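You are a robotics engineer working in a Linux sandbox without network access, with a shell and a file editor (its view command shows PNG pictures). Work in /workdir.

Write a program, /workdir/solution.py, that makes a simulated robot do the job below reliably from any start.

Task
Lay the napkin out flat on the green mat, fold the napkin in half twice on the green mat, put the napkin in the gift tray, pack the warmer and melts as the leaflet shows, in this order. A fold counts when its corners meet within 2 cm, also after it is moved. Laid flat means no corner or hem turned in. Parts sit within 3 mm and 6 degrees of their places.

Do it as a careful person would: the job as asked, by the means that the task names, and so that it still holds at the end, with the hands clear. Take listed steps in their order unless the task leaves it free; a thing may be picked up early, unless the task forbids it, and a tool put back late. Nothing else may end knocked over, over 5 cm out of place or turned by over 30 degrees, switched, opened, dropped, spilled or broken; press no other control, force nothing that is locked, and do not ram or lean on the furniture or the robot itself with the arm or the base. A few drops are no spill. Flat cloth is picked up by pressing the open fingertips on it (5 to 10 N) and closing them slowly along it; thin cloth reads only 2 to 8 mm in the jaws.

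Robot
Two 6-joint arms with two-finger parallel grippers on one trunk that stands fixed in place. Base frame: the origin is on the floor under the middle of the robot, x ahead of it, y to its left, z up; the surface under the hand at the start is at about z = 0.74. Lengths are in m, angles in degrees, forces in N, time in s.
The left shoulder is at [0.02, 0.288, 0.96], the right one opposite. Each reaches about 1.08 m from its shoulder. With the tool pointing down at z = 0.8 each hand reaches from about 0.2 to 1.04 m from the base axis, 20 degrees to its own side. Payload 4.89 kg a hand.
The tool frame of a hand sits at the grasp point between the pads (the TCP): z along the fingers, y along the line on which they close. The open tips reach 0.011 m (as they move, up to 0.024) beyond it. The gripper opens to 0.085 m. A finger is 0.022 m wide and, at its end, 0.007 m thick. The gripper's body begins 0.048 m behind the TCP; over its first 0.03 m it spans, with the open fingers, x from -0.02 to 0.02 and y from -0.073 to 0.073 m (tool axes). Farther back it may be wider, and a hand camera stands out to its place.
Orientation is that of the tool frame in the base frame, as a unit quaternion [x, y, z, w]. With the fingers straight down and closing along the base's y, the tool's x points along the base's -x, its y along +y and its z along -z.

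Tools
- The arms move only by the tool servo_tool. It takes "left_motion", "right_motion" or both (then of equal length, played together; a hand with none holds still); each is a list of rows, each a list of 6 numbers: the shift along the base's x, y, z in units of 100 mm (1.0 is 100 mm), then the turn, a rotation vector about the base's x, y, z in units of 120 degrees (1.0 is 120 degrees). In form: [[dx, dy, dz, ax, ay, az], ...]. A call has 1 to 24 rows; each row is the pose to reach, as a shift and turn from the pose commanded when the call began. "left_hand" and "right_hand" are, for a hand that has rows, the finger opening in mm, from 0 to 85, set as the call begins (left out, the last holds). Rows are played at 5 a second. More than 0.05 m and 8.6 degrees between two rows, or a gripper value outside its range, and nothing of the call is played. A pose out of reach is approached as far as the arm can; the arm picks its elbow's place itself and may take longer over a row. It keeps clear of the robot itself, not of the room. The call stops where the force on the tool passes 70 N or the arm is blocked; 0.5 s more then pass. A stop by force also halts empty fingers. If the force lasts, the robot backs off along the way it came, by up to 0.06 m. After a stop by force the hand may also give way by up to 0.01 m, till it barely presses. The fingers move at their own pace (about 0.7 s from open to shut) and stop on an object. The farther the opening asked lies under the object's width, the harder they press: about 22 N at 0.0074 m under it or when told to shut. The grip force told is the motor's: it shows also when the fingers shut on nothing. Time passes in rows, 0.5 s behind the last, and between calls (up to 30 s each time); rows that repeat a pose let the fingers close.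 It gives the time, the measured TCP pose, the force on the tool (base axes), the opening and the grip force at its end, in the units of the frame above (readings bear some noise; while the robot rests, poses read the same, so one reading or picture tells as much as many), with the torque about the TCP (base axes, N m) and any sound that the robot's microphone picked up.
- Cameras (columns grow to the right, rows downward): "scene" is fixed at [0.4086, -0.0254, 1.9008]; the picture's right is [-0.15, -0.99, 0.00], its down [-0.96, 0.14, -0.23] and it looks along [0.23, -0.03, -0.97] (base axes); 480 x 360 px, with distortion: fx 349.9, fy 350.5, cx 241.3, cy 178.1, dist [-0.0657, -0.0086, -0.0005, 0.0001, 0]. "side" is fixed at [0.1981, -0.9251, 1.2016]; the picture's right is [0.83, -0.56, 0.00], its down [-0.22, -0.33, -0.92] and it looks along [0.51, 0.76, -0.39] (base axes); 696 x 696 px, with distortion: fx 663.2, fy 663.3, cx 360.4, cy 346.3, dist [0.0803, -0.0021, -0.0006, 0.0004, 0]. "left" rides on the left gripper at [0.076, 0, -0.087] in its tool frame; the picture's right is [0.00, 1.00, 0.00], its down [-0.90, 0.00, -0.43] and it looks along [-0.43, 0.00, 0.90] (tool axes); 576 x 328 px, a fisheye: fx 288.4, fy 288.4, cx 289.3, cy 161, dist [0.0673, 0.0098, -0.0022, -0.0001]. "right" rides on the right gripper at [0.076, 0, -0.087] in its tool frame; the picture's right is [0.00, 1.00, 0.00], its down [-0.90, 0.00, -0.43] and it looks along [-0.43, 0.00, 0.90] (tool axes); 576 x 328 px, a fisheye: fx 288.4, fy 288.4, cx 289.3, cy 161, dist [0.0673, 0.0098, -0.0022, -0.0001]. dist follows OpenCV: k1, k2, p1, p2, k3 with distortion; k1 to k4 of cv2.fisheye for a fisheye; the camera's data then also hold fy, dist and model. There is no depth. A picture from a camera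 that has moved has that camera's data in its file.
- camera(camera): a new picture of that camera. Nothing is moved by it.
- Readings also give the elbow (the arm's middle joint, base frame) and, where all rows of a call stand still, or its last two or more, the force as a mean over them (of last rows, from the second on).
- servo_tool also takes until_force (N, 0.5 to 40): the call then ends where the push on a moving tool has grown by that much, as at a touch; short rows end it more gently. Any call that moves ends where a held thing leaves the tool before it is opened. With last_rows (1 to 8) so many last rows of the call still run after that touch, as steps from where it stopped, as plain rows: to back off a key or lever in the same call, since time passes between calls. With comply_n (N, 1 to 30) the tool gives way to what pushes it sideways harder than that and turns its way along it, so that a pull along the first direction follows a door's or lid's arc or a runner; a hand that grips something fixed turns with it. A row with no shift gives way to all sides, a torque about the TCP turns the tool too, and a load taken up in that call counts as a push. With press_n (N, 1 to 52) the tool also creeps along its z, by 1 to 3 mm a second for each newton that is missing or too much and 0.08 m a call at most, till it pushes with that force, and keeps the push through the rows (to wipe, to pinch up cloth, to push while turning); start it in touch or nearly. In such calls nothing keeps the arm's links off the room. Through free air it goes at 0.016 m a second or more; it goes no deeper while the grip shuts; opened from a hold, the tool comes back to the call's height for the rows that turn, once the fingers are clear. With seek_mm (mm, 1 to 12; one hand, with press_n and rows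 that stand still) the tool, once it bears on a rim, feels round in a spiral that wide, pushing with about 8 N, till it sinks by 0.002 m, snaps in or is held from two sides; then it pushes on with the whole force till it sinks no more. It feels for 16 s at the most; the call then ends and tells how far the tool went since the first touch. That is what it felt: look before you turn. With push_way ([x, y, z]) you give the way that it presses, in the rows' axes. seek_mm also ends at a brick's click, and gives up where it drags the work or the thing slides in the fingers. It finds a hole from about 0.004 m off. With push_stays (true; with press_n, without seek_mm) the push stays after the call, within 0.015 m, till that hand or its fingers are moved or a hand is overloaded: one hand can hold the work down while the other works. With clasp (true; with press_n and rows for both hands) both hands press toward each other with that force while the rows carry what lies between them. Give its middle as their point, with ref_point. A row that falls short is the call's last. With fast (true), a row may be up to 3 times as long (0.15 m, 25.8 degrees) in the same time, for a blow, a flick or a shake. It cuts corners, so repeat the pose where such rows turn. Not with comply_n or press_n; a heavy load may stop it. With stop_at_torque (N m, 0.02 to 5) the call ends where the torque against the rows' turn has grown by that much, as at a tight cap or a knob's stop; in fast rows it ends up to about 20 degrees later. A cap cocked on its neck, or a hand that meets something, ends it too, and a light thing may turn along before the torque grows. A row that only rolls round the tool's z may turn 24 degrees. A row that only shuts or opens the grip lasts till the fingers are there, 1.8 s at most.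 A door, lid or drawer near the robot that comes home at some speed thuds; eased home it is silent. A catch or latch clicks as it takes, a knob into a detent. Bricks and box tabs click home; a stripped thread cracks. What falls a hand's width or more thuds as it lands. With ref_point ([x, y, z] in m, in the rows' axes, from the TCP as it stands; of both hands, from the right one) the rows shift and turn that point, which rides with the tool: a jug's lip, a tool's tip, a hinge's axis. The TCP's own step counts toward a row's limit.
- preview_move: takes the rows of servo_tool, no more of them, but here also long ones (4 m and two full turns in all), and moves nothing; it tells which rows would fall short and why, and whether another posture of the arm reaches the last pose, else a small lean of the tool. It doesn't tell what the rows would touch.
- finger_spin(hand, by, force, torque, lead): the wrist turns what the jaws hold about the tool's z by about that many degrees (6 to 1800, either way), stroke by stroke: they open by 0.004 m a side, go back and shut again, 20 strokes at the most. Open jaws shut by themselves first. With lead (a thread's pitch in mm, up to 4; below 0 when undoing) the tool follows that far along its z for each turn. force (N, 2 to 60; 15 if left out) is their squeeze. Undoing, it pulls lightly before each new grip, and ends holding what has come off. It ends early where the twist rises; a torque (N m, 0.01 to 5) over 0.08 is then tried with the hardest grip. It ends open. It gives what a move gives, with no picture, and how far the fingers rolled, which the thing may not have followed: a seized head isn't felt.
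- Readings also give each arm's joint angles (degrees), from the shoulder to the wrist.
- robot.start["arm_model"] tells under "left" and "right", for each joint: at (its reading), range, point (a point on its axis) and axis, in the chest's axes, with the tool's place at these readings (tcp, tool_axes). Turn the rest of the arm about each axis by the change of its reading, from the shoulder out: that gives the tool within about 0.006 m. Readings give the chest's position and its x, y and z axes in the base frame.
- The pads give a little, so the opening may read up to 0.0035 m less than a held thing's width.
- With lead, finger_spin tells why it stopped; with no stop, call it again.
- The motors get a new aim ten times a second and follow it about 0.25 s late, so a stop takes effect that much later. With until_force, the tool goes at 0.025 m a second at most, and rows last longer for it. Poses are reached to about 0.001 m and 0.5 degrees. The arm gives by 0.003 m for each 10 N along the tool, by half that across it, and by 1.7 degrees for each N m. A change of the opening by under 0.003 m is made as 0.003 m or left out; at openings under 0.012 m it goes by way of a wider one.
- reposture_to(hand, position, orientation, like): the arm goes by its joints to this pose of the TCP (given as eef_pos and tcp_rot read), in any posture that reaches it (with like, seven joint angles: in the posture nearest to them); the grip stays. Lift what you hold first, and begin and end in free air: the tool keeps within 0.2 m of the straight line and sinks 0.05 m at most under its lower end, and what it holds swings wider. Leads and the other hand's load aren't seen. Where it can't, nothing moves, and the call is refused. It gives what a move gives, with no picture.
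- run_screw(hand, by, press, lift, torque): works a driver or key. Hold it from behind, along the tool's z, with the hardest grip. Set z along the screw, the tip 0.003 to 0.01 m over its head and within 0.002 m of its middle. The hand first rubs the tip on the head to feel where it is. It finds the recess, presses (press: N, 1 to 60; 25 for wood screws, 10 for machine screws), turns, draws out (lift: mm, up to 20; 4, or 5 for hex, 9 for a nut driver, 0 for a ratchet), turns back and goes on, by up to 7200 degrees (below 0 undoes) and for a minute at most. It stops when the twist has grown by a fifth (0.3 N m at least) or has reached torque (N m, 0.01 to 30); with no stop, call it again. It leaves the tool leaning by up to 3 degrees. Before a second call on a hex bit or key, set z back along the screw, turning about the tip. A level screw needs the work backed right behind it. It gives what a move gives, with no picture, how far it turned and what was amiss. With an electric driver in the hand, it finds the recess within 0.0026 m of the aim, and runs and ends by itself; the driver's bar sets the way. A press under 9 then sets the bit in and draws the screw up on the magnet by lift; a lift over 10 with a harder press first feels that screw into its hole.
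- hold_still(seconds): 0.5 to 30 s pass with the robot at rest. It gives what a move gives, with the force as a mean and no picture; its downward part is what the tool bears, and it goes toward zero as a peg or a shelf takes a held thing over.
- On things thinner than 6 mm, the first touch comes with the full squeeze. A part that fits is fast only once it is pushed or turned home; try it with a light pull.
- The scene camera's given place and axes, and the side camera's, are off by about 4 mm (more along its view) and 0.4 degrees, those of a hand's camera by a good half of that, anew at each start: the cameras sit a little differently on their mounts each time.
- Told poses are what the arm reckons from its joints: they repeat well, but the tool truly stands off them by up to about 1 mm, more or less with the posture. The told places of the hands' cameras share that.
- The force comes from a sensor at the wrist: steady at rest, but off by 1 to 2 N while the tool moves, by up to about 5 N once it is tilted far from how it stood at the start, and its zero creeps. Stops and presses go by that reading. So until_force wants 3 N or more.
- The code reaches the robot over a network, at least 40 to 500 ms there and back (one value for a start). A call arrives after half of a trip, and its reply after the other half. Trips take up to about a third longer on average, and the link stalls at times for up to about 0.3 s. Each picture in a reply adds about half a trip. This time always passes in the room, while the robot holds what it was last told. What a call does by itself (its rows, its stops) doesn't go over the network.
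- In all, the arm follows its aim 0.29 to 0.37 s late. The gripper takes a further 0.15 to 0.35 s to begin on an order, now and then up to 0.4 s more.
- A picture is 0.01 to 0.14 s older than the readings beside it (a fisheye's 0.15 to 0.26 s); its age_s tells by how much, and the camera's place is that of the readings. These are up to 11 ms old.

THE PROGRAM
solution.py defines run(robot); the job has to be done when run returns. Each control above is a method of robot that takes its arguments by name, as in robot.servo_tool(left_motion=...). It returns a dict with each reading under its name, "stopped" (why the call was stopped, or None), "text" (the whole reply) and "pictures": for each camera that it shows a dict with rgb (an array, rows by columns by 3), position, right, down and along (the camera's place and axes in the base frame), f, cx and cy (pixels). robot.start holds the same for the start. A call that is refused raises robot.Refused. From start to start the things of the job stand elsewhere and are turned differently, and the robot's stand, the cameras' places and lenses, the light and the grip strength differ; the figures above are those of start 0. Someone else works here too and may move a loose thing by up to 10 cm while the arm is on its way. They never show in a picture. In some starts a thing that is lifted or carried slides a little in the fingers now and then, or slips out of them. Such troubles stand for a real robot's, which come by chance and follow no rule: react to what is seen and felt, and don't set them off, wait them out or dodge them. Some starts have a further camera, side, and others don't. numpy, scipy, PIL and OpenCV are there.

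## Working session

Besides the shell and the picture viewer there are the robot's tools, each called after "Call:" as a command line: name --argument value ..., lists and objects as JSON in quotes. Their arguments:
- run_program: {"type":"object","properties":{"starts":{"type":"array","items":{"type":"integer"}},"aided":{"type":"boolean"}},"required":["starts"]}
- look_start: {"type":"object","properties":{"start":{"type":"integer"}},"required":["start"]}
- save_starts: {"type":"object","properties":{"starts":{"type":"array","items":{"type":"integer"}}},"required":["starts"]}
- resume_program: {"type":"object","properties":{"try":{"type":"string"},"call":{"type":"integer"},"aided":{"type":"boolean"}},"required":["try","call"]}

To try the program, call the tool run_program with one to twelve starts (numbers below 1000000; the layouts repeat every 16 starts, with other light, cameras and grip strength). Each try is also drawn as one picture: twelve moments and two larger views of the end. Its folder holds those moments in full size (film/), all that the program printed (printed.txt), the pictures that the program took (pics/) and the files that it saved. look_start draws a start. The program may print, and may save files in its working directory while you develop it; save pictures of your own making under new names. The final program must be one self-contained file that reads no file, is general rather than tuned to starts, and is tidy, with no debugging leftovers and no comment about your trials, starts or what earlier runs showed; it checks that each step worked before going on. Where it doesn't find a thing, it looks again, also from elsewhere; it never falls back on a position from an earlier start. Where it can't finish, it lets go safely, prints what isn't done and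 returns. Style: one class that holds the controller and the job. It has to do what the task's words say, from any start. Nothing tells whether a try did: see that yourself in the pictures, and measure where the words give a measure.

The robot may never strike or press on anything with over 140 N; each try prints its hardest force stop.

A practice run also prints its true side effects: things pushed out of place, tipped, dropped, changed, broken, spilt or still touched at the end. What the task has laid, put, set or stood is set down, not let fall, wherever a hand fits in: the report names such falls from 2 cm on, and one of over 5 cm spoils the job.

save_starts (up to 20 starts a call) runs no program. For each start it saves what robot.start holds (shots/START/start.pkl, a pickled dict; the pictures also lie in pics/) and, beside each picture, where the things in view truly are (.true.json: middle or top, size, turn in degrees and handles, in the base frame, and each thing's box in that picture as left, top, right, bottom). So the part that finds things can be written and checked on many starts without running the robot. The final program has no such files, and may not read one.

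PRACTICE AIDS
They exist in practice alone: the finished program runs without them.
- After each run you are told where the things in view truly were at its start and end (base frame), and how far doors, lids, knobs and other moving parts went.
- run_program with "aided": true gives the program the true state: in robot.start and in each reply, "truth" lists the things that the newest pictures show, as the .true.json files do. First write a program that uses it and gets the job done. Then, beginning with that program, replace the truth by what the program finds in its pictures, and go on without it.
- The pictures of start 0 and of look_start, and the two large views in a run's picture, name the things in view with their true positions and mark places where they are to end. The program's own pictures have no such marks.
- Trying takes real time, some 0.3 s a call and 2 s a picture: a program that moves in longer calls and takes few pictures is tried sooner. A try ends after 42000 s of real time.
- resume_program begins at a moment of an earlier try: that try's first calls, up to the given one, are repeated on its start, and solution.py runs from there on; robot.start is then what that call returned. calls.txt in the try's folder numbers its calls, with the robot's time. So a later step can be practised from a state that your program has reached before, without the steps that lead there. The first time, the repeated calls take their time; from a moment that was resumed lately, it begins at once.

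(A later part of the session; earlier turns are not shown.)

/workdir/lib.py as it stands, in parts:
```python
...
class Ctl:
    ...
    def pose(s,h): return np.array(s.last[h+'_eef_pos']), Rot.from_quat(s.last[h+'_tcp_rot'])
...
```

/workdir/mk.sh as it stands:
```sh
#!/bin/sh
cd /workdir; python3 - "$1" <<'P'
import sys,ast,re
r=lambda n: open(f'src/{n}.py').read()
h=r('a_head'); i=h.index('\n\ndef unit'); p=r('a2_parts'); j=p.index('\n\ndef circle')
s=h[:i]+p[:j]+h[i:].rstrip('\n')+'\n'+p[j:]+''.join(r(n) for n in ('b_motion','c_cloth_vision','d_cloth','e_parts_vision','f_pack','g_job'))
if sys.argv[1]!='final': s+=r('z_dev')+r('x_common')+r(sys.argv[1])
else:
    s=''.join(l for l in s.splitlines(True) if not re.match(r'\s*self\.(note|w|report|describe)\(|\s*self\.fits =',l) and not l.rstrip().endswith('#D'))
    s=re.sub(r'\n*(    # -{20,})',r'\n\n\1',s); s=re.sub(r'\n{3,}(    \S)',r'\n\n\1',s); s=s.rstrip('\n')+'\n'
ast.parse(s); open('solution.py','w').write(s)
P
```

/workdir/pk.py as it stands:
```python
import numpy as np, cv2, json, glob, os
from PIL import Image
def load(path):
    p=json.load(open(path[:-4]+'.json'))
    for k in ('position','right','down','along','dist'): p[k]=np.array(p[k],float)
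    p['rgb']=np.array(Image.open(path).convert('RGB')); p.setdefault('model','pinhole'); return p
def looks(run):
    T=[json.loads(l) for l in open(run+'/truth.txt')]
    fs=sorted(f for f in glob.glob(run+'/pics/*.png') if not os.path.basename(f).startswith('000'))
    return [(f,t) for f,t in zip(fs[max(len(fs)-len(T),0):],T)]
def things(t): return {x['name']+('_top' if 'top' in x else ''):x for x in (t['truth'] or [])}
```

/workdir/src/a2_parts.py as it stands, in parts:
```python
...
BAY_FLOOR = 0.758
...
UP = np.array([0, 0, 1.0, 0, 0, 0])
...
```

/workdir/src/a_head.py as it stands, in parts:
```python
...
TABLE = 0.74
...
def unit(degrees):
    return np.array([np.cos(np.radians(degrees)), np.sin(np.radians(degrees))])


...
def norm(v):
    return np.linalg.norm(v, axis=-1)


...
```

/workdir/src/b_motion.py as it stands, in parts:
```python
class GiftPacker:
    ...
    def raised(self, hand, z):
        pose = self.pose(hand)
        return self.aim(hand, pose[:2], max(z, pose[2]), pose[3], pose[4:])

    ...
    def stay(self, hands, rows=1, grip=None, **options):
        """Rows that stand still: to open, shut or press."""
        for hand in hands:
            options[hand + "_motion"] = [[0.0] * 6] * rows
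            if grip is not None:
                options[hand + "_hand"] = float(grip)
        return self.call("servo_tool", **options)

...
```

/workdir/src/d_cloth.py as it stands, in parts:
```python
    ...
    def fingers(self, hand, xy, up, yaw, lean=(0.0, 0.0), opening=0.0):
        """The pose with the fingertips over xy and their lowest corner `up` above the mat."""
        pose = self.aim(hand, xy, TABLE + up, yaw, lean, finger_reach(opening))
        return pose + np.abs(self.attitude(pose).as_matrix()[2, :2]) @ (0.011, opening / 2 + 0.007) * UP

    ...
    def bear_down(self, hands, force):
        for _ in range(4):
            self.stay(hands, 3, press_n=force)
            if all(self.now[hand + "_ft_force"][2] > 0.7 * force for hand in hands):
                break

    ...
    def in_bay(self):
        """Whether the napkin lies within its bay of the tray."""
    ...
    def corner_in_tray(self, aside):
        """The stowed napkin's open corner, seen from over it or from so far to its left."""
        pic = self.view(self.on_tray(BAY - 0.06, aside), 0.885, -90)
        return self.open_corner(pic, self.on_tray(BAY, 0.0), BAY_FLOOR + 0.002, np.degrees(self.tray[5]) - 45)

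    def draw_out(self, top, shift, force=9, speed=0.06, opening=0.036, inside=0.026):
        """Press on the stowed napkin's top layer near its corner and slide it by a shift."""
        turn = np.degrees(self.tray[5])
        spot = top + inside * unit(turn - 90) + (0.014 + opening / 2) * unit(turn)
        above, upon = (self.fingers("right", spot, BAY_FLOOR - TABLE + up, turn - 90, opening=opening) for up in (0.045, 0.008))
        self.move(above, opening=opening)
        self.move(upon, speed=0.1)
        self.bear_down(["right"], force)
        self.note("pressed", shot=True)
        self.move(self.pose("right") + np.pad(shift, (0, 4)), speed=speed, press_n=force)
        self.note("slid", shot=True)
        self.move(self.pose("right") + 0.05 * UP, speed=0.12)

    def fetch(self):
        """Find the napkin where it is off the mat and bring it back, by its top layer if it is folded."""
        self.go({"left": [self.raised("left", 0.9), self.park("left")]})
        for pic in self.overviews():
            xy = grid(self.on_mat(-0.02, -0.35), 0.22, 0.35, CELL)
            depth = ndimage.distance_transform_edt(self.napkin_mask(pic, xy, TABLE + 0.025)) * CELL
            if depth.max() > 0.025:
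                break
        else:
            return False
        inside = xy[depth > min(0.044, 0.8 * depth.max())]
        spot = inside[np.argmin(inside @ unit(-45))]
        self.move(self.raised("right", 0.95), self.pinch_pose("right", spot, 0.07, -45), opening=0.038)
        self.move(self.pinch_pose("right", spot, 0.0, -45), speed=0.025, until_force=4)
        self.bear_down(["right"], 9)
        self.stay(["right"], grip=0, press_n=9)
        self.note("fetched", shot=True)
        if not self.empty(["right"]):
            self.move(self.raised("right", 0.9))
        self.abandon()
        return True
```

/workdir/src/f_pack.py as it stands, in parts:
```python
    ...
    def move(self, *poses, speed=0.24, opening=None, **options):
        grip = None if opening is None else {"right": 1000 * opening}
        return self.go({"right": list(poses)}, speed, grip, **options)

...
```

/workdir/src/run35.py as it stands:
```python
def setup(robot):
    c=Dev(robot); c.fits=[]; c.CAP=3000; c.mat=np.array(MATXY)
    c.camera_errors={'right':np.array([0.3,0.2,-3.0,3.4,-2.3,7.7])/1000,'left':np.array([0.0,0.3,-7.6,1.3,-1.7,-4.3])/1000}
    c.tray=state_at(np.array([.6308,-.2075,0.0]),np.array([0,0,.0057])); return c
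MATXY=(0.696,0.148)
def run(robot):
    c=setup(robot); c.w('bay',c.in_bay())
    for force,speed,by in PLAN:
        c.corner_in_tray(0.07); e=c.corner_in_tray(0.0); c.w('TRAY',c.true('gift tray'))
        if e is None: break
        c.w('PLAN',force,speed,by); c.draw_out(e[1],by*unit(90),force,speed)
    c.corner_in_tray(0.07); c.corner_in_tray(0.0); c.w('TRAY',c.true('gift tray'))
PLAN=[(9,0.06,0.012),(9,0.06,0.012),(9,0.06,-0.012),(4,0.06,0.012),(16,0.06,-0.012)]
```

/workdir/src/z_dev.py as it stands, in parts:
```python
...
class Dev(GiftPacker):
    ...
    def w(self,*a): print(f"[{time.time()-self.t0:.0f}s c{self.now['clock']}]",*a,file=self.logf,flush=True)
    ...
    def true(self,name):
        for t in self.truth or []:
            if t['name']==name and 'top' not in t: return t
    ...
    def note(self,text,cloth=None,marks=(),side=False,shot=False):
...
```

```bash
cd /workdir; cut -c1-210 runs/054_start103/log.txt | grep -v "look " | head -70
```

```text
[3s c346.0]    servo_tool {'left_motion': 16, 'right_motion': 16, 'right_hand': 85.0}  |l [0.5764, 0.4181, 0.9998][-0.0, -0.0, -0.0] F[-0.4, -0.7, 0.6] w0.0515 g0.1 |r [0.6576, -0.2721, 0.9505][175.0, -6.0, 0.0
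[6s c350.5]    servo_tool {'right_motion': 18, 'right_hand': 85.0}  |r [0.5993, -0.2387, 0.9496][38.0, -3.0, -0.0] F[0.2, -0.4, 0.5] w0.0851 g0.1
[9s c354.8]    servo_tool {'right_motion': 17, 'right_hand': 85.0}  |r [0.5443, -0.2076, 0.9494][-90.0, -0.0, 0.0] F[0.3, -1.1, 0.3] w0.0851 g0.1
[10s c355.9]    servo_tool {'right_motion': 1}  |r [0.5442, -0.2077, 0.9494][-90.0, -0.0, 0.0] F[0.5, -1.2, 0.3] w0.0851 g0.1
[11s c355.9] N1 stowed 0.110  TRUE open 0.25 top 0.784 [[-198, -280, 19], [-205, -293, 23], [-198, -300, 36], [-201, -310, 31]]
[11s c355.9] bay True
[13s c358.1]    servo_tool {'right_motion': 4, 'right_hand': 85.0}  |r [0.5232, -0.1379, 0.8851][-90.0, -0.0, 0.0] F[0.5, -0.5, 0.7] w0.0851 g0.1
[14s c359.2]    servo_tool {'right_motion': 1}  |r [0.5234, -0.138, 0.8853][-90.0, -0.0, 0.0] F[0.3, -0.7, 0.7] w0.0851 g0.1
[15s c359.2] N2 stagger [37.5  4. ] flap 0 extent [194.  175.5]  TRUE open 0.25 top 0.784 [[-198, -280, 19], [-205, -293, 23], [-198, -300, 36], [-201, -310, 31]]
[16s c361.4]    servo_tool {'right_motion': 3, 'right_hand': 85.0}  |r [0.5236, -0.2081, 0.8846][-90.0, 0.0, 0.0] F[0.5, -0.6, 0.3] w0.0851 g0.0
[17s c362.6]    servo_tool {'right_motion': 1}  |r [0.5236, -0.2081, 0.8846][-90.0, -0.0, 0.0] F[0.5, -0.6, 0.0] w0.0851 g0.0
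[18s c362.6] N3 stagger [34.5  4.5] flap 0 extent [185. 176.]  TRUE open 0.25 top 0.784 [[-198, -280, 19], [-205, -293, 23], [-198, -300, 36], [-201, -310, 31]]
[18s c362.6] TRAY {'name': 'gift tray', 'centre': [0.632, -0.207, 0.765], 'size': [0.222, 0.317, 0.026], 'yaw': -90.0, 'tilt': 0, 'foot_top_z': [0.752, 0.778]}
[18s c362.6] PLAN 9 0.06 0.012
[19s c365.0]    servo_tool {'right_motion': 2, 'right_hand': 36.0}  |r [0.5243, -0.1888, 0.8265][-90.0, 0.0, -0.0] F[-0.2, -0.1, 0.5] w0.0355 g0.0
[21s c366.5]    servo_tool {'right_motion': 3}  |r [0.5246, -0.1895, 0.7894][-90.0, -0.0, 0.0] F[0.1, -0.5, 0.3] w0.0355 g0.1
[26s c368.0]    servo_tool {'press_n': 9, 'right_motion': 3}  |r [0.5256, -0.1895, 0.7834][-90.0, -0.0, 0.0] F[-1.0, -0.8, 7.6] w0.036 g1.2
[32s c368.0] N4 pressed  TRUE open 0.25 top 0.783 [[-198, -280, 18], [-206, -294, 23], [-198, -299, 32], [-200, -311, 32]]
[42s c370.2]    servo_tool {'press_n': 9, 'right_motion': 2}  |r [0.5255, -0.179, 0.7833][-90.0, -0.0, 0.0] F[0.2, -4.1, 8.9] w0.036 g1.4
[48s c370.2] N5 slid  TRUE open 0.25 top 0.781 [[-199, -279, 18], [-206, -293, 19], [-198, -296, 30], [-200, -301, 32]]
[55s c372.7]    servo_tool {'right_motion': 4}  |r [0.5247, -0.1774, 0.83][-90.0, -0.0, 0.0] F[0.8, -0.4, -0.3] w0.0355 g0.1
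[56s c374.4]    servo_tool {'right_motion': 4}  |r [0.5237, -0.1384, 0.8851][-90.0, 0.0, -0.0] F[-0.4, -0.7, 0.1] w0.0355 g0.0
[57s c375.5]    servo_tool {'right_motion': 1}  |r [0.5237, -0.1384, 0.8851][-90.0, 0.0, -0.0] F[-0.1, -0.7, 0.1] w0.0355 g0.0
[58s c375.5] N6 stagger [32.   5.5] flap 0 extent [189.  174.5]  TRUE open 0.25 top 0.78 [[-198, -279, 19], [-206, -293, 21], [-198, -298, 34], [-200, -301, 35]]
[60s c378.2]    servo_tool {'right_motion': 3, 'right_hand': 85.0}  |r [0.5238, -0.2073, 0.8849][-90.0, -0.0, 0.0] F[0.3, 0.0, 0.2] w0.0851 g0.0
[61s c379.3]    servo_tool {'right_motion': 1}  |r [0.5238, -0.2073, 0.8849][-90.0, -0.0, 0.0] F[0.3, 0.0, 0.2] w0.0851 g0.1
[62s c379.3] N7 stagger [25.5  5. ] flap 0 extent [182.5 177. ]  TRUE open 0.25 top 0.78 [[-198, -279, 19], [-206, -293, 21], [-198, -298, 34], [-200, -301, 35]]
[62s c379.3] TRAY {'name': 'gift tray', 'centre': [0.632, -0.207, 0.765], 'size': [0.222, 0.317, 0.026], 'yaw': -90.0, 'tilt': 0, 'foot_top_z': [0.752, 0.778]}
[62s c379.3] PLAN 9 0.06 0.012
[63s c381.8]    servo_tool {'right_motion': 2, 'right_hand': 36.0}  |r [0.5252, -0.181, 0.8259][-90.0, -0.0, -0.0] F[0.4, -0.5, 0.3] w0.0365 g0.1
[65s c383.3]    servo_tool {'right_motion': 3}  |r [0.5262, -0.1799, 0.79][-90.0, 0.0, -0.0] F[0.0, -0.2, 0.8] w0.0365 g0.1
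[68s c384.8]    servo_tool {'press_n': 9, 'right_motion': 3}  |r [0.5263, -0.1798, 0.7835][-90.0, 0.0, -0.0] F[0.1, -0.5, 5.3] w0.0365 g0.8
[76s c386.3]    servo_tool {'press_n': 9, 'right_motion': 3}  |r [0.5265, -0.1798, 0.7833][-90.0, -0.0, -0.0] F[-1.0, -0.8, 8.5] w0.0368 g1.2
[81s c386.3] N8 pressed  TRUE open 0.25 top 0.78 [[-198, -279, 18], [-206, -293, 19], [-198, -297, 31], [-200, -301, 32]]
[89s c388.4]    servo_tool {'press_n': 9, 'right_motion': 2}  |r [0.5264, -0.1693, 0.7832][-90.0, -0.0, -0.0] F[-0.1, -4.3, 8.4] w0.0368 g1.1
[95s c388.4] N9 slid  TRUE open 0.25 top 0.781 [[-198, -279, 18], [-205, -292, 20], [-199, -288, 21], [-200, -291, 32]]
[102s c391.0]    servo_tool {'right_motion': 4}  |r [0.5261, -0.1682, 0.83][-90.0, 0.0, 0.0] F[-0.1, -0.5, -0.4] w0.0365 g0.0
[103s c392.5]    servo_tool {'right_motion': 3}  |r [0.5233, -0.1376, 0.885][-90.0, -0.0, -0.0] F[0.1, -1.1, 0.0] w0.0365 g0.0
[103s c393.6]    servo_tool {'right_motion': 1}  |r [0.5233, -0.1376, 0.885][-90.0, -0.0, -0.0] F[0.2, -1.1, 0.1] w0.0365 g0.1
[104s c393.6] N10 stagger [24.   4.5] flap 0 extent [186. 174.]  TRUE open 0.25 top 0.78 [[-198, -279, 19], [-205, -291, 20], [-198, -292, 33], [-200, -294, 35]]
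[106s c396.2]    servo_tool {'right_motion': 3, 'right_hand': 85.0}  |r [0.5238, -0.2081, 0.8855][-90.0, 0.0, 0.0] F[0.2, 0.2, 0.1] w0.0851 g0.0
[107s c397.4]    servo_tool {'right_motion': 1}  |r [0.5238, -0.2081, 0.8855][-90.0, 0.0, 0.0] F[0.2, 0.1, 0.1] w0.0851 g0.0
[107s c397.4] N11 stagger [18.5  4. ] flap 0 extent [175.5 176. ]  TRUE open 0.25 top 0.78 [[-198, -279, 19], [-205, -291, 20], [-198, -292, 33], [-200, -294, 35]]
[107s c397.4] TRAY {'name': 'gift tray', 'centre': [0.632, -0.207, 0.765], 'size': [0.222, 0.317, 0.026], 'yaw': -90.0, 'tilt': 0, 'foot_top_z': [0.752, 0.778]}
[107s c397.4] PLAN 9 0.06 -0.012
[109s c399.8]    servo_tool {'right_motion': 2, 'right_hand': 36.0}  |r [0.5256, -0.1736, 0.8264][-89.0, -0.0, -0.0] F[0.1, -0.4, 0.3] w0.0365 g0.0
[110s c401.3]    servo_tool {'right_motion': 3}  |r [0.5251, -0.1722, 0.7894][-90.0, 0.0, 0.0] F[-0.2, -0.3, 0.8] w0.0365 g0.0
[115s c402.8]    servo_tool {'press_n': 9, 'right_motion': 3}  |r [0.5257, -0.1723, 0.7836][-90.0, 0.0, 0.0] F[-0.5, -0.7, 8.8] w0.0368 g1.4
[121s c402.8] N12 pressed  TRUE open 0.25 top 0.78 [[-198, -278, 18], [-205, -292, 20], [-198, -291, 29], [-200, -293, 31]]
[130s c405.0]    servo_tool {'press_n': 9, 'right_motion': 2}  |r [0.5259, -0.1837, 0.7835][-90.0, 0.0, 0.0] F[0.2, 3.3, 8.0] w0.0368 g1.5
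[136s c405.0] N13 slid  TRUE open 0.25 top 0.78 [[-198, -279, 18], [-205, -292, 18], [-198, -293, 32], [-199, -306, 32]]
[145s c407.5]    servo_tool {'right_motion': 4}  |r [0.5253, -0.1847, 0.83][-90.0, 0.0, 0.0] F[-0.1, -0.2, -0.7] w0.0365 g0.1
[146s c409.2]    servo_tool {'right_motion': 4}  |r [0.5235, -0.1376, 0.8852][-90.0, -0.0, -0.0] F[0.5, -1.0, 0.2] w0.0365 g0.0
[147s c410.3]    servo_tool {'right_motion': 1}  |r [0.5236, -0.1378, 0.8852][-90.0, -0.0, 0.0] F[0.7, -1.0, 0.5] w0.0365 g0.1
[148s c410.3] N14 stagger [32.  2.] flap 0 extent [191.5 174. ]  TRUE open 0.25 top 0.78 [[-198, -279, 19], [-205, -292, 21], [-199, -293, 34], [-202, -302, 33]]
[149s c413.0]    servo_tool {'right_motion': 3, 'right_hand': 85.0}  |r [0.5241, -0.2083, 0.8849][-90.0, -0.0, -0.0] F[0.3, -0.3, -0.3] w0.0851 g0.1
[150s c414.1]    servo_tool {'right_motion': 1}  |r [0.5241, -0.2083, 0.8849][-90.0, -0.0, -0.0] F[0.4, -0.2, -0.6] w0.0851 g0.0
[151s c414.1] N15 stagger [27.  2.] flap 0 extent [183.  175.5]  TRUE open 0.25 top 0.78 [[-198, -279, 19], [-205, -292, 21], [-199, -293, 34], [-202, -302, 33]]
[151s c414.1] TRAY {'name': 'gift tray', 'centre': [0.632, -0.207, 0.765], 'size': [0.222, 0.317, 0.026], 'yaw': -90.0, 'tilt': 0, 'foot_top_z': [0.752, 0.778]}
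[151s c414.1] PLAN 4 0.06 0.012
[153s c416.6]    servo_tool {'right_motion': 2, 'right_hand': 36.0}  |r [0.5228, -0.1821, 0.8268][-90.0, -0.0, 0.0] F[0.2, -0.7, -0.2] w0.0365 g0.1
[154s c418.1]    servo_tool {'right_motion': 3}  |r [0.5229, -0.1813, 0.7891][-90.0, -0.0, 0.0] F[0.2, -0.4, 0.4] w0.0365 g0.0
[155s c419.6]    servo_tool {'press_n': 4, 'right_motion': 3}  |r [0.5231, -0.1812, 0.7855][-90.0, -0.0, 0.0] F[0.2, -0.2, 0.6] w0.0365 g0.1
[157s c421.1]    servo_tool {'press_n': 4, 'right_motion': 3}  |r [0.5232, -0.1812, 0.7813][-90.0, -0.0, 0.0] F[0.2, -0.2, 0.7] w0.0365 g0.0
[162s c422.4]    servo_tool {'press_n': 4, 'right_motion': 3} STOP stopped in row 3 (right hand): the force on the tool passed its limit at 219 N (the readings are from after the stop); the commanded pose is no
[162s c422.4]       TEXT stops so far: 1, the hardest at 219 N
[162s c422.4]       TEXT stopped in row 3 (right hand): the force on the tool passed its limit at 219 N (the readings are from after the stop); the commanded pose is now the measured one
[170s c422.4] N16 pressed  TRUE open 0.25 top 0.783 [[-199, -279, 19], [-204, -292, 22], [-201, -290, 30], [-205, -307, 42]]
[183s c424.6]    servo_tool {'press_n': 4, 'right_motion': 2}  |r [0.5243, -0.1701, 0.783][-89.0, 0.0, -0.0] F[0.0, -3.1, 4.2] w0.0365 g0.1
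[183s c424.6]       TEXT stops so far: 1, the hardest at 219 N
```

```bash
cd /workdir && python3 - <<'E'
import pk,cv2,numpy as np,re
d='runs/054_start103'; L=pk.looks(d); last={}; ims=[]
for l in open(d+'/log.txt'):
    m=re.search(r'look (\w+) (\d+)',l)
    if m: last[m.group(1)]=int(m.group(2))
    m=re.search(r'\] N(\d+) (\w+)',l)
    if m and int(m.group(1)) in (3,4,5,11,12,13,15,16,17):
        im=cv2.imread(L[last['right']-1][0]); cv2.putText(im,'N'+m.group(1)+' '+m.group(2),(4,20),0,0.6,(0,255,255),2); ims.append(im)
cv2.imwrite('v/a.png',np.vstack([np.hstack(ims[k:k+3]) for k in (0,3,6)]))
E
cut -c1-260 runs/054_start103/log.txt | grep -v "look \|TEXT stops" | sed -n '66,80p'; grep -h "STOP stopped" runs/054_start103/log.txt | cut -c200-420
```

```text
[162s c422.4]       TEXT stopped in row 3 (right hand): the force on the tool passed its limit at 219 N (the readings are from after the stop); the commanded pose is now the measured one
[170s c422.4] N16 pressed  TRUE open 0.25 top 0.783 [[-199, -279, 19], [-204, -292, 22], [-201, -290, 30], [-205, -307, 42]]
[183s c424.6]    servo_tool {'press_n': 4, 'right_motion': 2}  |r [0.5243, -0.1701, 0.783][-89.0, 0.0, -0.0] F[0.0, -3.1, 4.2] w0.0365 g0.1
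[189s c424.6] N17 slid  TRUE open 0.25 top 0.783 [[-199, -278, 19], [-202, -283, 19], [-199, -277, 24], [-204, -296, 42]]
[203s c427.1]    servo_tool {'right_motion': 4}  |r [0.5238, -0.1688, 0.8328][-89.0, 0.0, -0.0] F[-0.1, -0.9, -0.7] w0.0365 g0.1
[214s c428.6]    servo_tool {'right_motion': 3}  |r [0.5242, -0.1385, 0.8845][-90.0, -0.0, 0.0] F[-0.3, -0.6, -0.3] w0.0365 g0.0
[221s c429.8]    servo_tool {'right_motion': 1}  |r [0.5243, -0.1388, 0.8845][-90.0, -0.0, 0.0] F[-0.3, -0.8, -0.5] w0.0365 g0.0
[224s c429.8] N18 stagger [ 9.5 57. ] flap 24 extent [177.5 196.5]  TRUE open 0.21 top 0.884 [[-199, -278, 19], [-201, -281, 22], [-195, -242, 117], [-204, -265, 144]]
[240s c432.4]    servo_tool {'right_motion': 3, 'right_hand': 85.0}  |r [0.5233, -0.2077, 0.8855][-90.0, 0.0, 0.0] F[-0.1, -0.4, 0.1] w0.0867 g0.0
[246s c433.5]    servo_tool {'right_motion': 1}  |r [0.5233, -0.2077, 0.8855][-90.0, 0.0, 0.0] F[-0.3, -0.4, 0.0] w0.0867 g0.1
[249s c433.5] N19 stagger [45.   9.5] flap 154 extent [222.5 205. ]  TRUE open 0.22 top 0.904 [[-199, -278, 19], [-201, -281, 22], [-195, -311, 150], [-201, -325, 153]]
[249s c433.5] TRAY {'name': 'gift tray', 'centre': [0.632, -0.207, 0.765], 'size': [0.222, 0.317, 0.026], 'yaw': -90.0, 'tilt': 0, 'foot_top_z': [0.752, 0.778]}
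[259s c435.5]    servo_tool {'right_motion': 3, 'right_hand': 85.0}  |r [0.5231, -0.1382, 0.8843][-90.0, -0.0, -0.0] F[0.0, -0.9, 0.0] w0.0867 g0.0
[265s c436.6]    servo_tool {'right_motion': 1}  |r [0.5236, -0.1381, 0.8845][-90.0, -0.0, -0.0] F[-0.1, -1.0, -0.2] w0.0867 g0.0
[267s c436.6] N20 stagger [21.5 49. ] flap 0 extent [200.  202.5]  TRUE open 0.2 top 0.903 [[-199, -278, 19], [-201, -281, 23], [-197, -242, 150], [-201, -256, 152]]
 pose is now the measured one |r [0.5244, -0.1811, 0.7828][-90.0, -0.0, 0.0] F[-2.4, -0.1, 5.0] w0.036 g0.1
```

View /workdir/v/a.png

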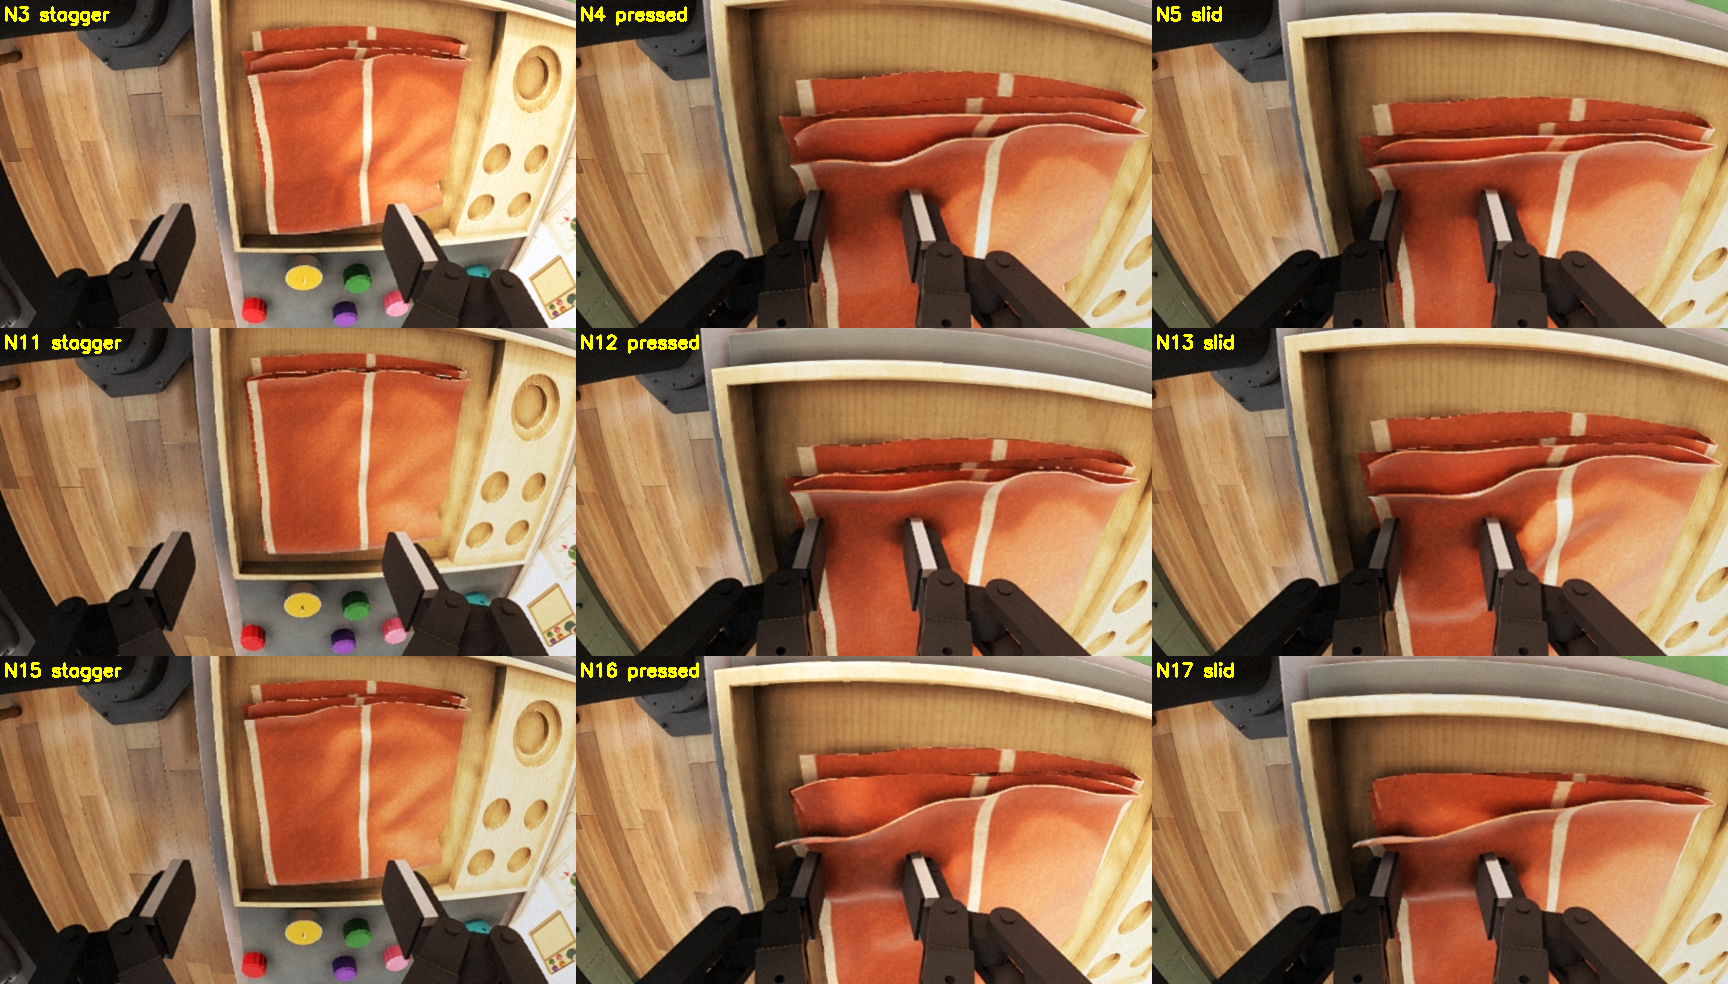

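```bash
cd /workdir
python3 - <<'E'
s=open('src/d_cloth.py').read()
a=s.index('    def draw_out'); b=s.index('    def fetch')
s=s[:a]+'''    def draw_out(self, corner, shift):
        """Press on the stowed napkin near the corner of its top layer, and slide that layer by a shift."""
        turn = np.degrees(self.tray[5])
        spot = corner + 0.043 * unit(turn - 90) + 0.034 * unit(turn)
        above, upon = (self.fingers("right", spot, BAY_FLOOR - TABLE + up, turn - 125, opening=0.03) for up in (0.05, 0.004))
        self.move(above, opening=0.03)
        self.move(upon, speed=0.15)
        self.bear_down(["right"], 9)
        self.move(self.pose("right") + np.pad(shift, (0, 4)), speed=0.06, press_n=9)
        self.move(self.pose("right") + 0.05 * UP, speed=0.12)

    def even_out(self):
        """Draw the stowed napkin's top layer out to the others. Returns how far its corners then seem to be apart."""
        along, left = (unit(np.degrees(self.tray[5]) + more) for more in (0, 90))
        bottom = None
        for slides_left in range(3, -1, -1):
            slanted, ends = self.corner_in_tray(0.07), self.corner_in_tray(0.0)
            if slanted is None or ends is None:
                return np.inf
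            outer, top = ends
            bottom = outer if bottom is None else bottom
            height = np.clip(3 * (top - slanted[1]) @ left, 0.0, 0.02)
            apart = np.hypot(max(norm(top - outer), norm(top - bottom), norm(outer - bottom)) - 0.002, height)
            shift = sum(np.clip((bottom - top) @ way - spare, 0.0, 0.014) * way for way, spare in ((left, 0.005), (-along, 0.007)))
            self.note(f"even {apart * 1000:.0f} h{height * 1000:.0f} shift {np.round(shift * 1000)}")
            if not slides_left or apart < 0.014 or norm(shift) < 0.004 or (outer - bottom) @ left > 0.008:
                return apart
            self.draw_out(top, shift)

'''+s[b:]
open('src/d_cloth.py','w').write(s)
s=open('src/run35.py').read()
s=s[:s.index('def run(')]+'''def run(robot):
    c=setup(robot); c.w('bay',c.in_bay()); c.w('EVEN',c.even_out())
    rng=np.random.default_rng(0); top=c.corner_in_tray(0.0)[1]
    for k in range(14):
        c.draw_out(top+rng.uniform((0,-0.014),(0.014,0)),(0.004 if k%2 else -0.004)*unit(90)); c.move(c.raised('right',0.885)); c.stay(['right'],10)
    c.corner_in_tray(0.0); c.w('TRAY',c.true('gift tray'))
'''
open('src/run35.py','w').write(s)
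E
./mk.sh run35
```

```text
(no output)
```

Call:
resume_program --try "053_start103" --call 194 --aided true

```text
start 103: the program ran to its end; ended at 578 s after 148 calls; force stops 0; side effects: none; picture: runs/055_start103/film.png
truly, at the start (base frame, m): napkin middle [0.651, 0.195, 0.762], its own corners [[0.554, 0.209, 0.753], [0.63, 0.126, 0.741], [0.599, 0.166, 0.77], [0.681, 0.287, 0.742]], 19% lying open; green mat top [0.698, 0.148, 0.74], turned -90.0 degrees; gift tray top [0.585, -0.207, 0.758], turned -90.0 degrees; beeswax tealight middle [0.539, -0.363, 0.764], turned -86.0 degrees; melt warmer middle [0.755, -0.407, 0.781], turned -123.0 degrees; warmer dish middle [0.719, -0.497, 0.762], turned -90.0 degrees; pink wax melt middle [0.655, -0.426, 0.762], turned -83.0 degrees; green wax melt middle [0.598, -0.374, 0.762], turned 23.0 degrees; orange wax melt middle [0.559, -0.512, 0.762], turned -90.0 degrees; purple wax melt middle [0.592, -0.44, 0.762], turned -55.0 degrees; red wax melt middle [0.482, -0.431, 0.762], turned 47.0 degrees; gift board middle [0.636, -0.322, 0.746], turned -90.0 degrees; gift tray middle [0.632, -0.207, 0.765], turned -90.0 degrees; gift leaflet middle [0.928, -0.345, 0.873], turned -91.0 degrees; blue t-shirt middle [0.827, -0.697, 0.775], its own corners (two of the hem, then the upper outer ends) [[0.746, -0.692, 0.742], [0.822, -0.674, 0.741], [0.843, -0.795, 0.741], [0.766, -0.624, 0.743]], the middle of its top edge [0.919, -0.75, 0.742], 17% lying open
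truly, at the end (base frame, m): napkin middle [0.58, -0.213, 0.763], its own corners [[0.499, -0.13, 0.759], [0.492, -0.143, 0.761], [0.499, -0.145, 0.773], [0.498, -0.147, 0.775]], 25% lying open; green mat top [0.698, 0.148, 0.74], turned -90.0 degrees; gift tray top [0.585, -0.207, 0.758], turned -90.0 degrees; beeswax tealight middle [0.539, -0.363, 0.764], turned -86.0 degrees; melt warmer middle [0.755, -0.407, 0.781], turned -123.0 degrees; warmer dish middle [0.719, -0.497, 0.762], turned -90.0 degrees; pink wax melt middle [0.655, -0.426, 0.762], turned -83.0 degrees; green wax melt middle [0.598, -0.374, 0.762], turned 23.0 degrees; orange wax melt middle [0.559, -0.512, 0.762], turned -90.0 degrees; purple wax melt middle [0.592, -0.44, 0.762], turned -55.0 degrees; red wax melt middle [0.482, -0.431, 0.762], turned 47.0 degrees; gift tray middle [0.633, -0.207, 0.765], turned -90.0 degrees; gift board middle [0.636, -0.322, 0.746], turned -90.0 degrees; gift leaflet middle [0.928, -0.345, 0.873], turned -91.0 degrees
```

```bash
cd /workdir; grep "\] N\|EVEN\|STOP\|TRAY" runs/055_start103/log.txt | cut -c1-170; grep -B1 "'press_n': 9, 'right_motion': 3" runs/055_start103/log.txt | sed 's/servo_tool//; s/right_motion/m/' | cut -c1-140 | head -60
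```

```text
[11s c355.9] N1 stowed 0.110  TRUE open 0.25 top 0.784 [[-198, -280, 19], [-205, -293, 23], [-198, -300, 36], [-201, -310, 31]]
[15s c359.2] N2 stagger [38.5  4.5] flap 0 extent [193.5 177.5]  TRUE open 0.25 top 0.784 [[-198, -280, 19], [-205, -293, 23], [-198, -300, 36], [-201, -310, 31]]
[18s c362.4] N3 stagger [34.5  4.5] flap 0 extent [185.5 177. ]  TRUE open 0.25 top 0.784 [[-198, -280, 19], [-205, -293, 23], [-198, -300, 36], [-201, -310, 31]]
[18s c362.4] N4 even 35 h14 shift [-0. 14.]  TRUE open 0.25 top 0.784 [[-198, -280, 19], [-205, -293, 23], [-198, -300, 36], [-201, -310, 31]]
[49s c374.5] N5 stagger [29.   7.5] flap 31 extent [189.  175.5]  TRUE open 0.25 top 0.781 [[-198, -279, 19], [-206, -293, 22], [-198, -298, 34], [-198, -299, 35]]
[53s c378.3] N6 stagger [23.5  6.5] flap 0 extent [180.5 178. ]  TRUE open 0.25 top 0.781 [[-198, -279, 19], [-206, -293, 22], [-198, -298, 34], [-198, -299, 35]]
[53s c378.3] N7 even 28 h16 shift [-0. 14.]  TRUE open 0.25 top 0.781 [[-198, -279, 19], [-206, -293, 22], [-198, -298, 34], [-198, -299, 35]]
[87s c390.3] N8 stagger [20.   9.5] flap 0 extent [186. 176.]  TRUE open 0.25 top 0.782 [[-198, -279, 19], [-206, -292, 21], [-199, -292, 26], [-195, -290, 35]]
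[91s c394.1] N9 stagger [14.  9.] flap 0 extent [173.5 177.5]  TRUE open 0.25 top 0.782 [[-198, -279, 19], [-206, -292, 21], [-199, -292, 26], [-195, -290, 35]]
[91s c394.1] N10 even 21 h15 shift [-2.  9.]  TRUE open 0.25 top 0.782 [[-198, -279, 19], [-206, -292, 21], [-199, -292, 26], [-195, -290, 35]]
[124s c407.1] N11 stagger [19.5  8.5] flap 0 extent [183.5 176. ]  TRUE open 0.25 top 0.781 [[-198, -279, 19], [-206, -292, 21], [-199, -292, 26], [-196, -289, 35]]
[128s c410.8] N12 stagger [13.5  8. ] flap 0 extent [174.  177.5]  TRUE open 0.25 top 0.781 [[-198, -279, 19], [-206, -292, 21], [-199, -292, 26], [-196, -289, 35]]
[128s c410.8] N13 even 20 h15 shift [-1.  8.]  TRUE open 0.25 top 0.781 [[-198, -279, 19], [-206, -292, 21], [-199, -292, 26], [-196, -289, 35]]
[128s c410.8] EVEN 0.020309617935699777
[131s c413.6] N14 stagger [13.5  8. ] flap 0 extent [173.5 177.5]  TRUE open 0.25 top 0.781 [[-198, -279, 19], [-206, -292, 21], [-199, -292, 26], [-196, -289, 35]]
[521s c577.4] N15 stagger [19.5  4. ] flap 0 extent [177.5 177.5]  TRUE open 0.25 top 0.781 [[-197, -278, 19], [-204, -291, 21], [-197, -293, 33], [-198, -295, 35]]
[521s c577.4] TRAY {'name': 'gift tray', 'centre': [0.633, -0.207, 0.765], 'size': [0.222, 0.317, 0.026], 'yaw': -90.0, 'tilt': 0, 'foot_top_z': [0.752, 0.778]}
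[22s c366.5]     {'m': 3}  |r [0.5277, -0.2058, 0.7861][-125.0, -0.0, -0.0] F[0.2, -0.6, 0.3] w0.0296 g0.1
[30s c368.0]     {'press_n': 9, 'm': 3}  |r [0.5279, -0.2059, 0.7838][-125.0, -0.0, 0.0] F[-0.6, 0.1, 11.1] w0.0301 g0.9
--
[56s c382.4]     {'m': 3}  |r [0.5294, -0.1954, 0.7862][-125.0, -0.0, -0.0] F[0.2, -0.4, 0.6] w0.0296 g0.1
[66s c383.9]     {'press_n': 9, 'm': 3}  |r [0.5299, -0.1953, 0.7838][-125.0, -0.0, -0.0] F[-1.1, -0.8, 11.4] w0.0301 g1.0
--
[95s c398.2]     {'m': 3}  |r [0.5311, -0.1854, 0.7858][-125.0, 0.0, -0.0] F[0.0, -0.2, 0.4] w0.0304 g0.1
[102s c399.7]     {'press_n': 9, 'm': 3}  |r [0.5319, -0.1855, 0.7838][-125.0, -0.0, -0.0] F[-1.7, -1.1, 10.8] w0.0307 g1.0
--
[134s c417.7]     {'m': 3}  |r [0.5395, -0.1949, 0.7865][-124.0, -0.0, 0.0] F[-0.3, -1.0, 0.8] w0.0304 g0.1
[142s c419.2]     {'press_n': 9, 'm': 3}  |r [0.54, -0.195, 0.7834][-124.0, -0.0, 0.0] F[-1.3, -1.0, 9.5] w0.0304 g0.9
--
[164s c429.1]     {'m': 3}  |r [0.5319, -0.1986, 0.7856][-125.0, 0.0, 0.0] F[0.2, -0.8, 0.5] w0.0304 g0.1
[173s c430.6]     {'press_n': 9, 'm': 3}  |r [0.5323, -0.1986, 0.7838][-125.0, -0.0, 0.0] F[-1.5, -1.4, 11.3] w0.0304 g0.5
--
[194s c440.5]     {'m': 3}  |r [0.5415, -0.1866, 0.7862][-125.0, 0.0, 0.0] F[0.5, -1.1, 0.5] w0.0304 g0.1
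[204s c442.0]     {'press_n': 9, 'm': 3}  |r [0.542, -0.1866, 0.7835][-125.0, 0.0, 0.0] F[-1.4, -1.4, 12.2] w0.0304 g0.5
--
[230s c451.9]     {'m': 3}  |r [0.5389, -0.1892, 0.7855][-124.0, 0.0, 0.0] F[0.0, -0.8, 0.4] w0.0304 g0.1
[237s c453.4]     {'press_n': 9, 'm': 3}  |r [0.5395, -0.1894, 0.7833][-124.0, -0.0, 0.0] F[-2.3, -1.6, 12.2] w0.0304 g0.8
--
[258s c463.2]     {'m': 3}  |r [0.5384, -0.1862, 0.7859][-125.0, 0.0, 0.0] F[-0.1, -0.7, 0.3] w0.0304 g0.0
[266s c464.8]     {'press_n': 9, 'm': 3}  |r [0.5386, -0.1861, 0.7834][-125.0, -0.0, 0.0] F[-2.1, -1.3, 11.5] w0.0304 g1.0
--
[294s c474.6]     {'m': 3}  |r [0.5422, -0.1988, 0.7855][-124.0, -0.0, -0.0] F[0.6, -0.4, -0.1] w0.0304 g0.2
[301s c476.1]     {'press_n': 9, 'm': 3}  |r [0.5426, -0.1989, 0.7833][-124.0, -0.0, -0.0] F[-2.0, -1.8, 14.1] w0.0304 g0.8
--
[321s c486.0]     {'m': 3}  |r [0.5428, -0.1986, 0.7859][-125.0, 0.0, 0.0] F[0.3, -0.2, 0.1] w0.0304 g0.1
[326s c487.5]     {'press_n': 9, 'm': 3}  |r [0.5432, -0.1986, 0.7835][-125.0, 0.0, 0.0] F[-1.6, -1.1, 12.0] w0.0304 g0.9
--
[344s c497.4]     {'m': 3}  |r [0.5408, -0.1964, 0.7861][-125.0, 0.0, 0.0] F[0.0, -0.6, 0.4] w0.0304 g0.0
[351s c498.9]     {'press_n': 9, 'm': 3}  |r [0.5413, -0.1963, 0.7833][-125.0, 0.0, 0.0] F[-2.7, -1.6, 11.7] w0.0304 g0.4
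--
[370s c508.7]     {'m': 3}  |r [0.5426, -0.192, 0.7858][-125.0, -0.0, -0.0] F[0.4, -0.4, 0.0] w0.0304 g0.0
[376s c510.2]     {'press_n': 9, 'm': 3}  |r [0.5433, -0.1916, 0.7832][-125.0, -0.0, 0.0] F[-2.3, -1.8, 12.5] w0.0304 g1.2
--
[394s c520.1]     {'m': 3}  |r [0.5353, -0.193, 0.786][-124.0, -0.0, 0.0] F[0.1, -0.8, 0.5] w0.0304 g0.0
[401s c521.6]     {'press_n': 9, 'm': 3}  |r [0.5355, -0.1932, 0.7833][-124.0, -0.0, 0.0] F[-2.2, -1.9, 11.3] w0.0304 g1.1
--
[420s c531.5]     {'m': 3}  |r [0.5311, -0.1965, 0.786][-125.0, -0.0, 0.0] F[0.4, -0.4, 0.3] w0.0304 g0.1
[427s c533.0]     {'press_n': 9, 'm': 3}  |r [0.5313, -0.1964, 0.7838][-125.0, -0.0, 0.0] F[-1.4, -1.3, 12.6] w0.0304 g0.8
--
[449s c542.9]     {'m': 3}  |r [0.54, -0.1905, 0.7856][-124.0, -0.0, 0.0] F[-0.1, -0.3, 0.2] w0.0304 g0.0
[455s c544.4]     {'press_n': 9, 'm': 3}  |r [0.5405, -0.1903, 0.7835][-124.0, -0.0, 0.0] F[-2.4, -1.6, 12.0] w0.0304 g0.9
--
[473s c554.2]     {'m': 3}  |r [0.5395, -0.1931, 0.7867][-125.0, -0.0, -0.0] F[0.4, -0.5, 0.0] w0.0304 g0.0
[479s c555.8]     {'press_n': 9, 'm': 3}  |r [0.5397, -0.1932, 0.7833][-125.0, -0.0, -0.0] F[-1.9, -1.7, 11.5] w0.0304 g0.9
--
[497s c565.6]     {'m': 3}  |r [0.5447, -0.1852, 0.7857][-124.0, 0.0, -0.0] F[0.5, -0.1, 0.2] w0.0304 g0.1
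[503s c567.1]     {'press_n': 9, 'm': 3}  |r [0.545, -0.1851, 0.7835][-124.0, 0.0, 0.0] F[-1.1, -0.9, 12.2] w0.0304 g0.8
```

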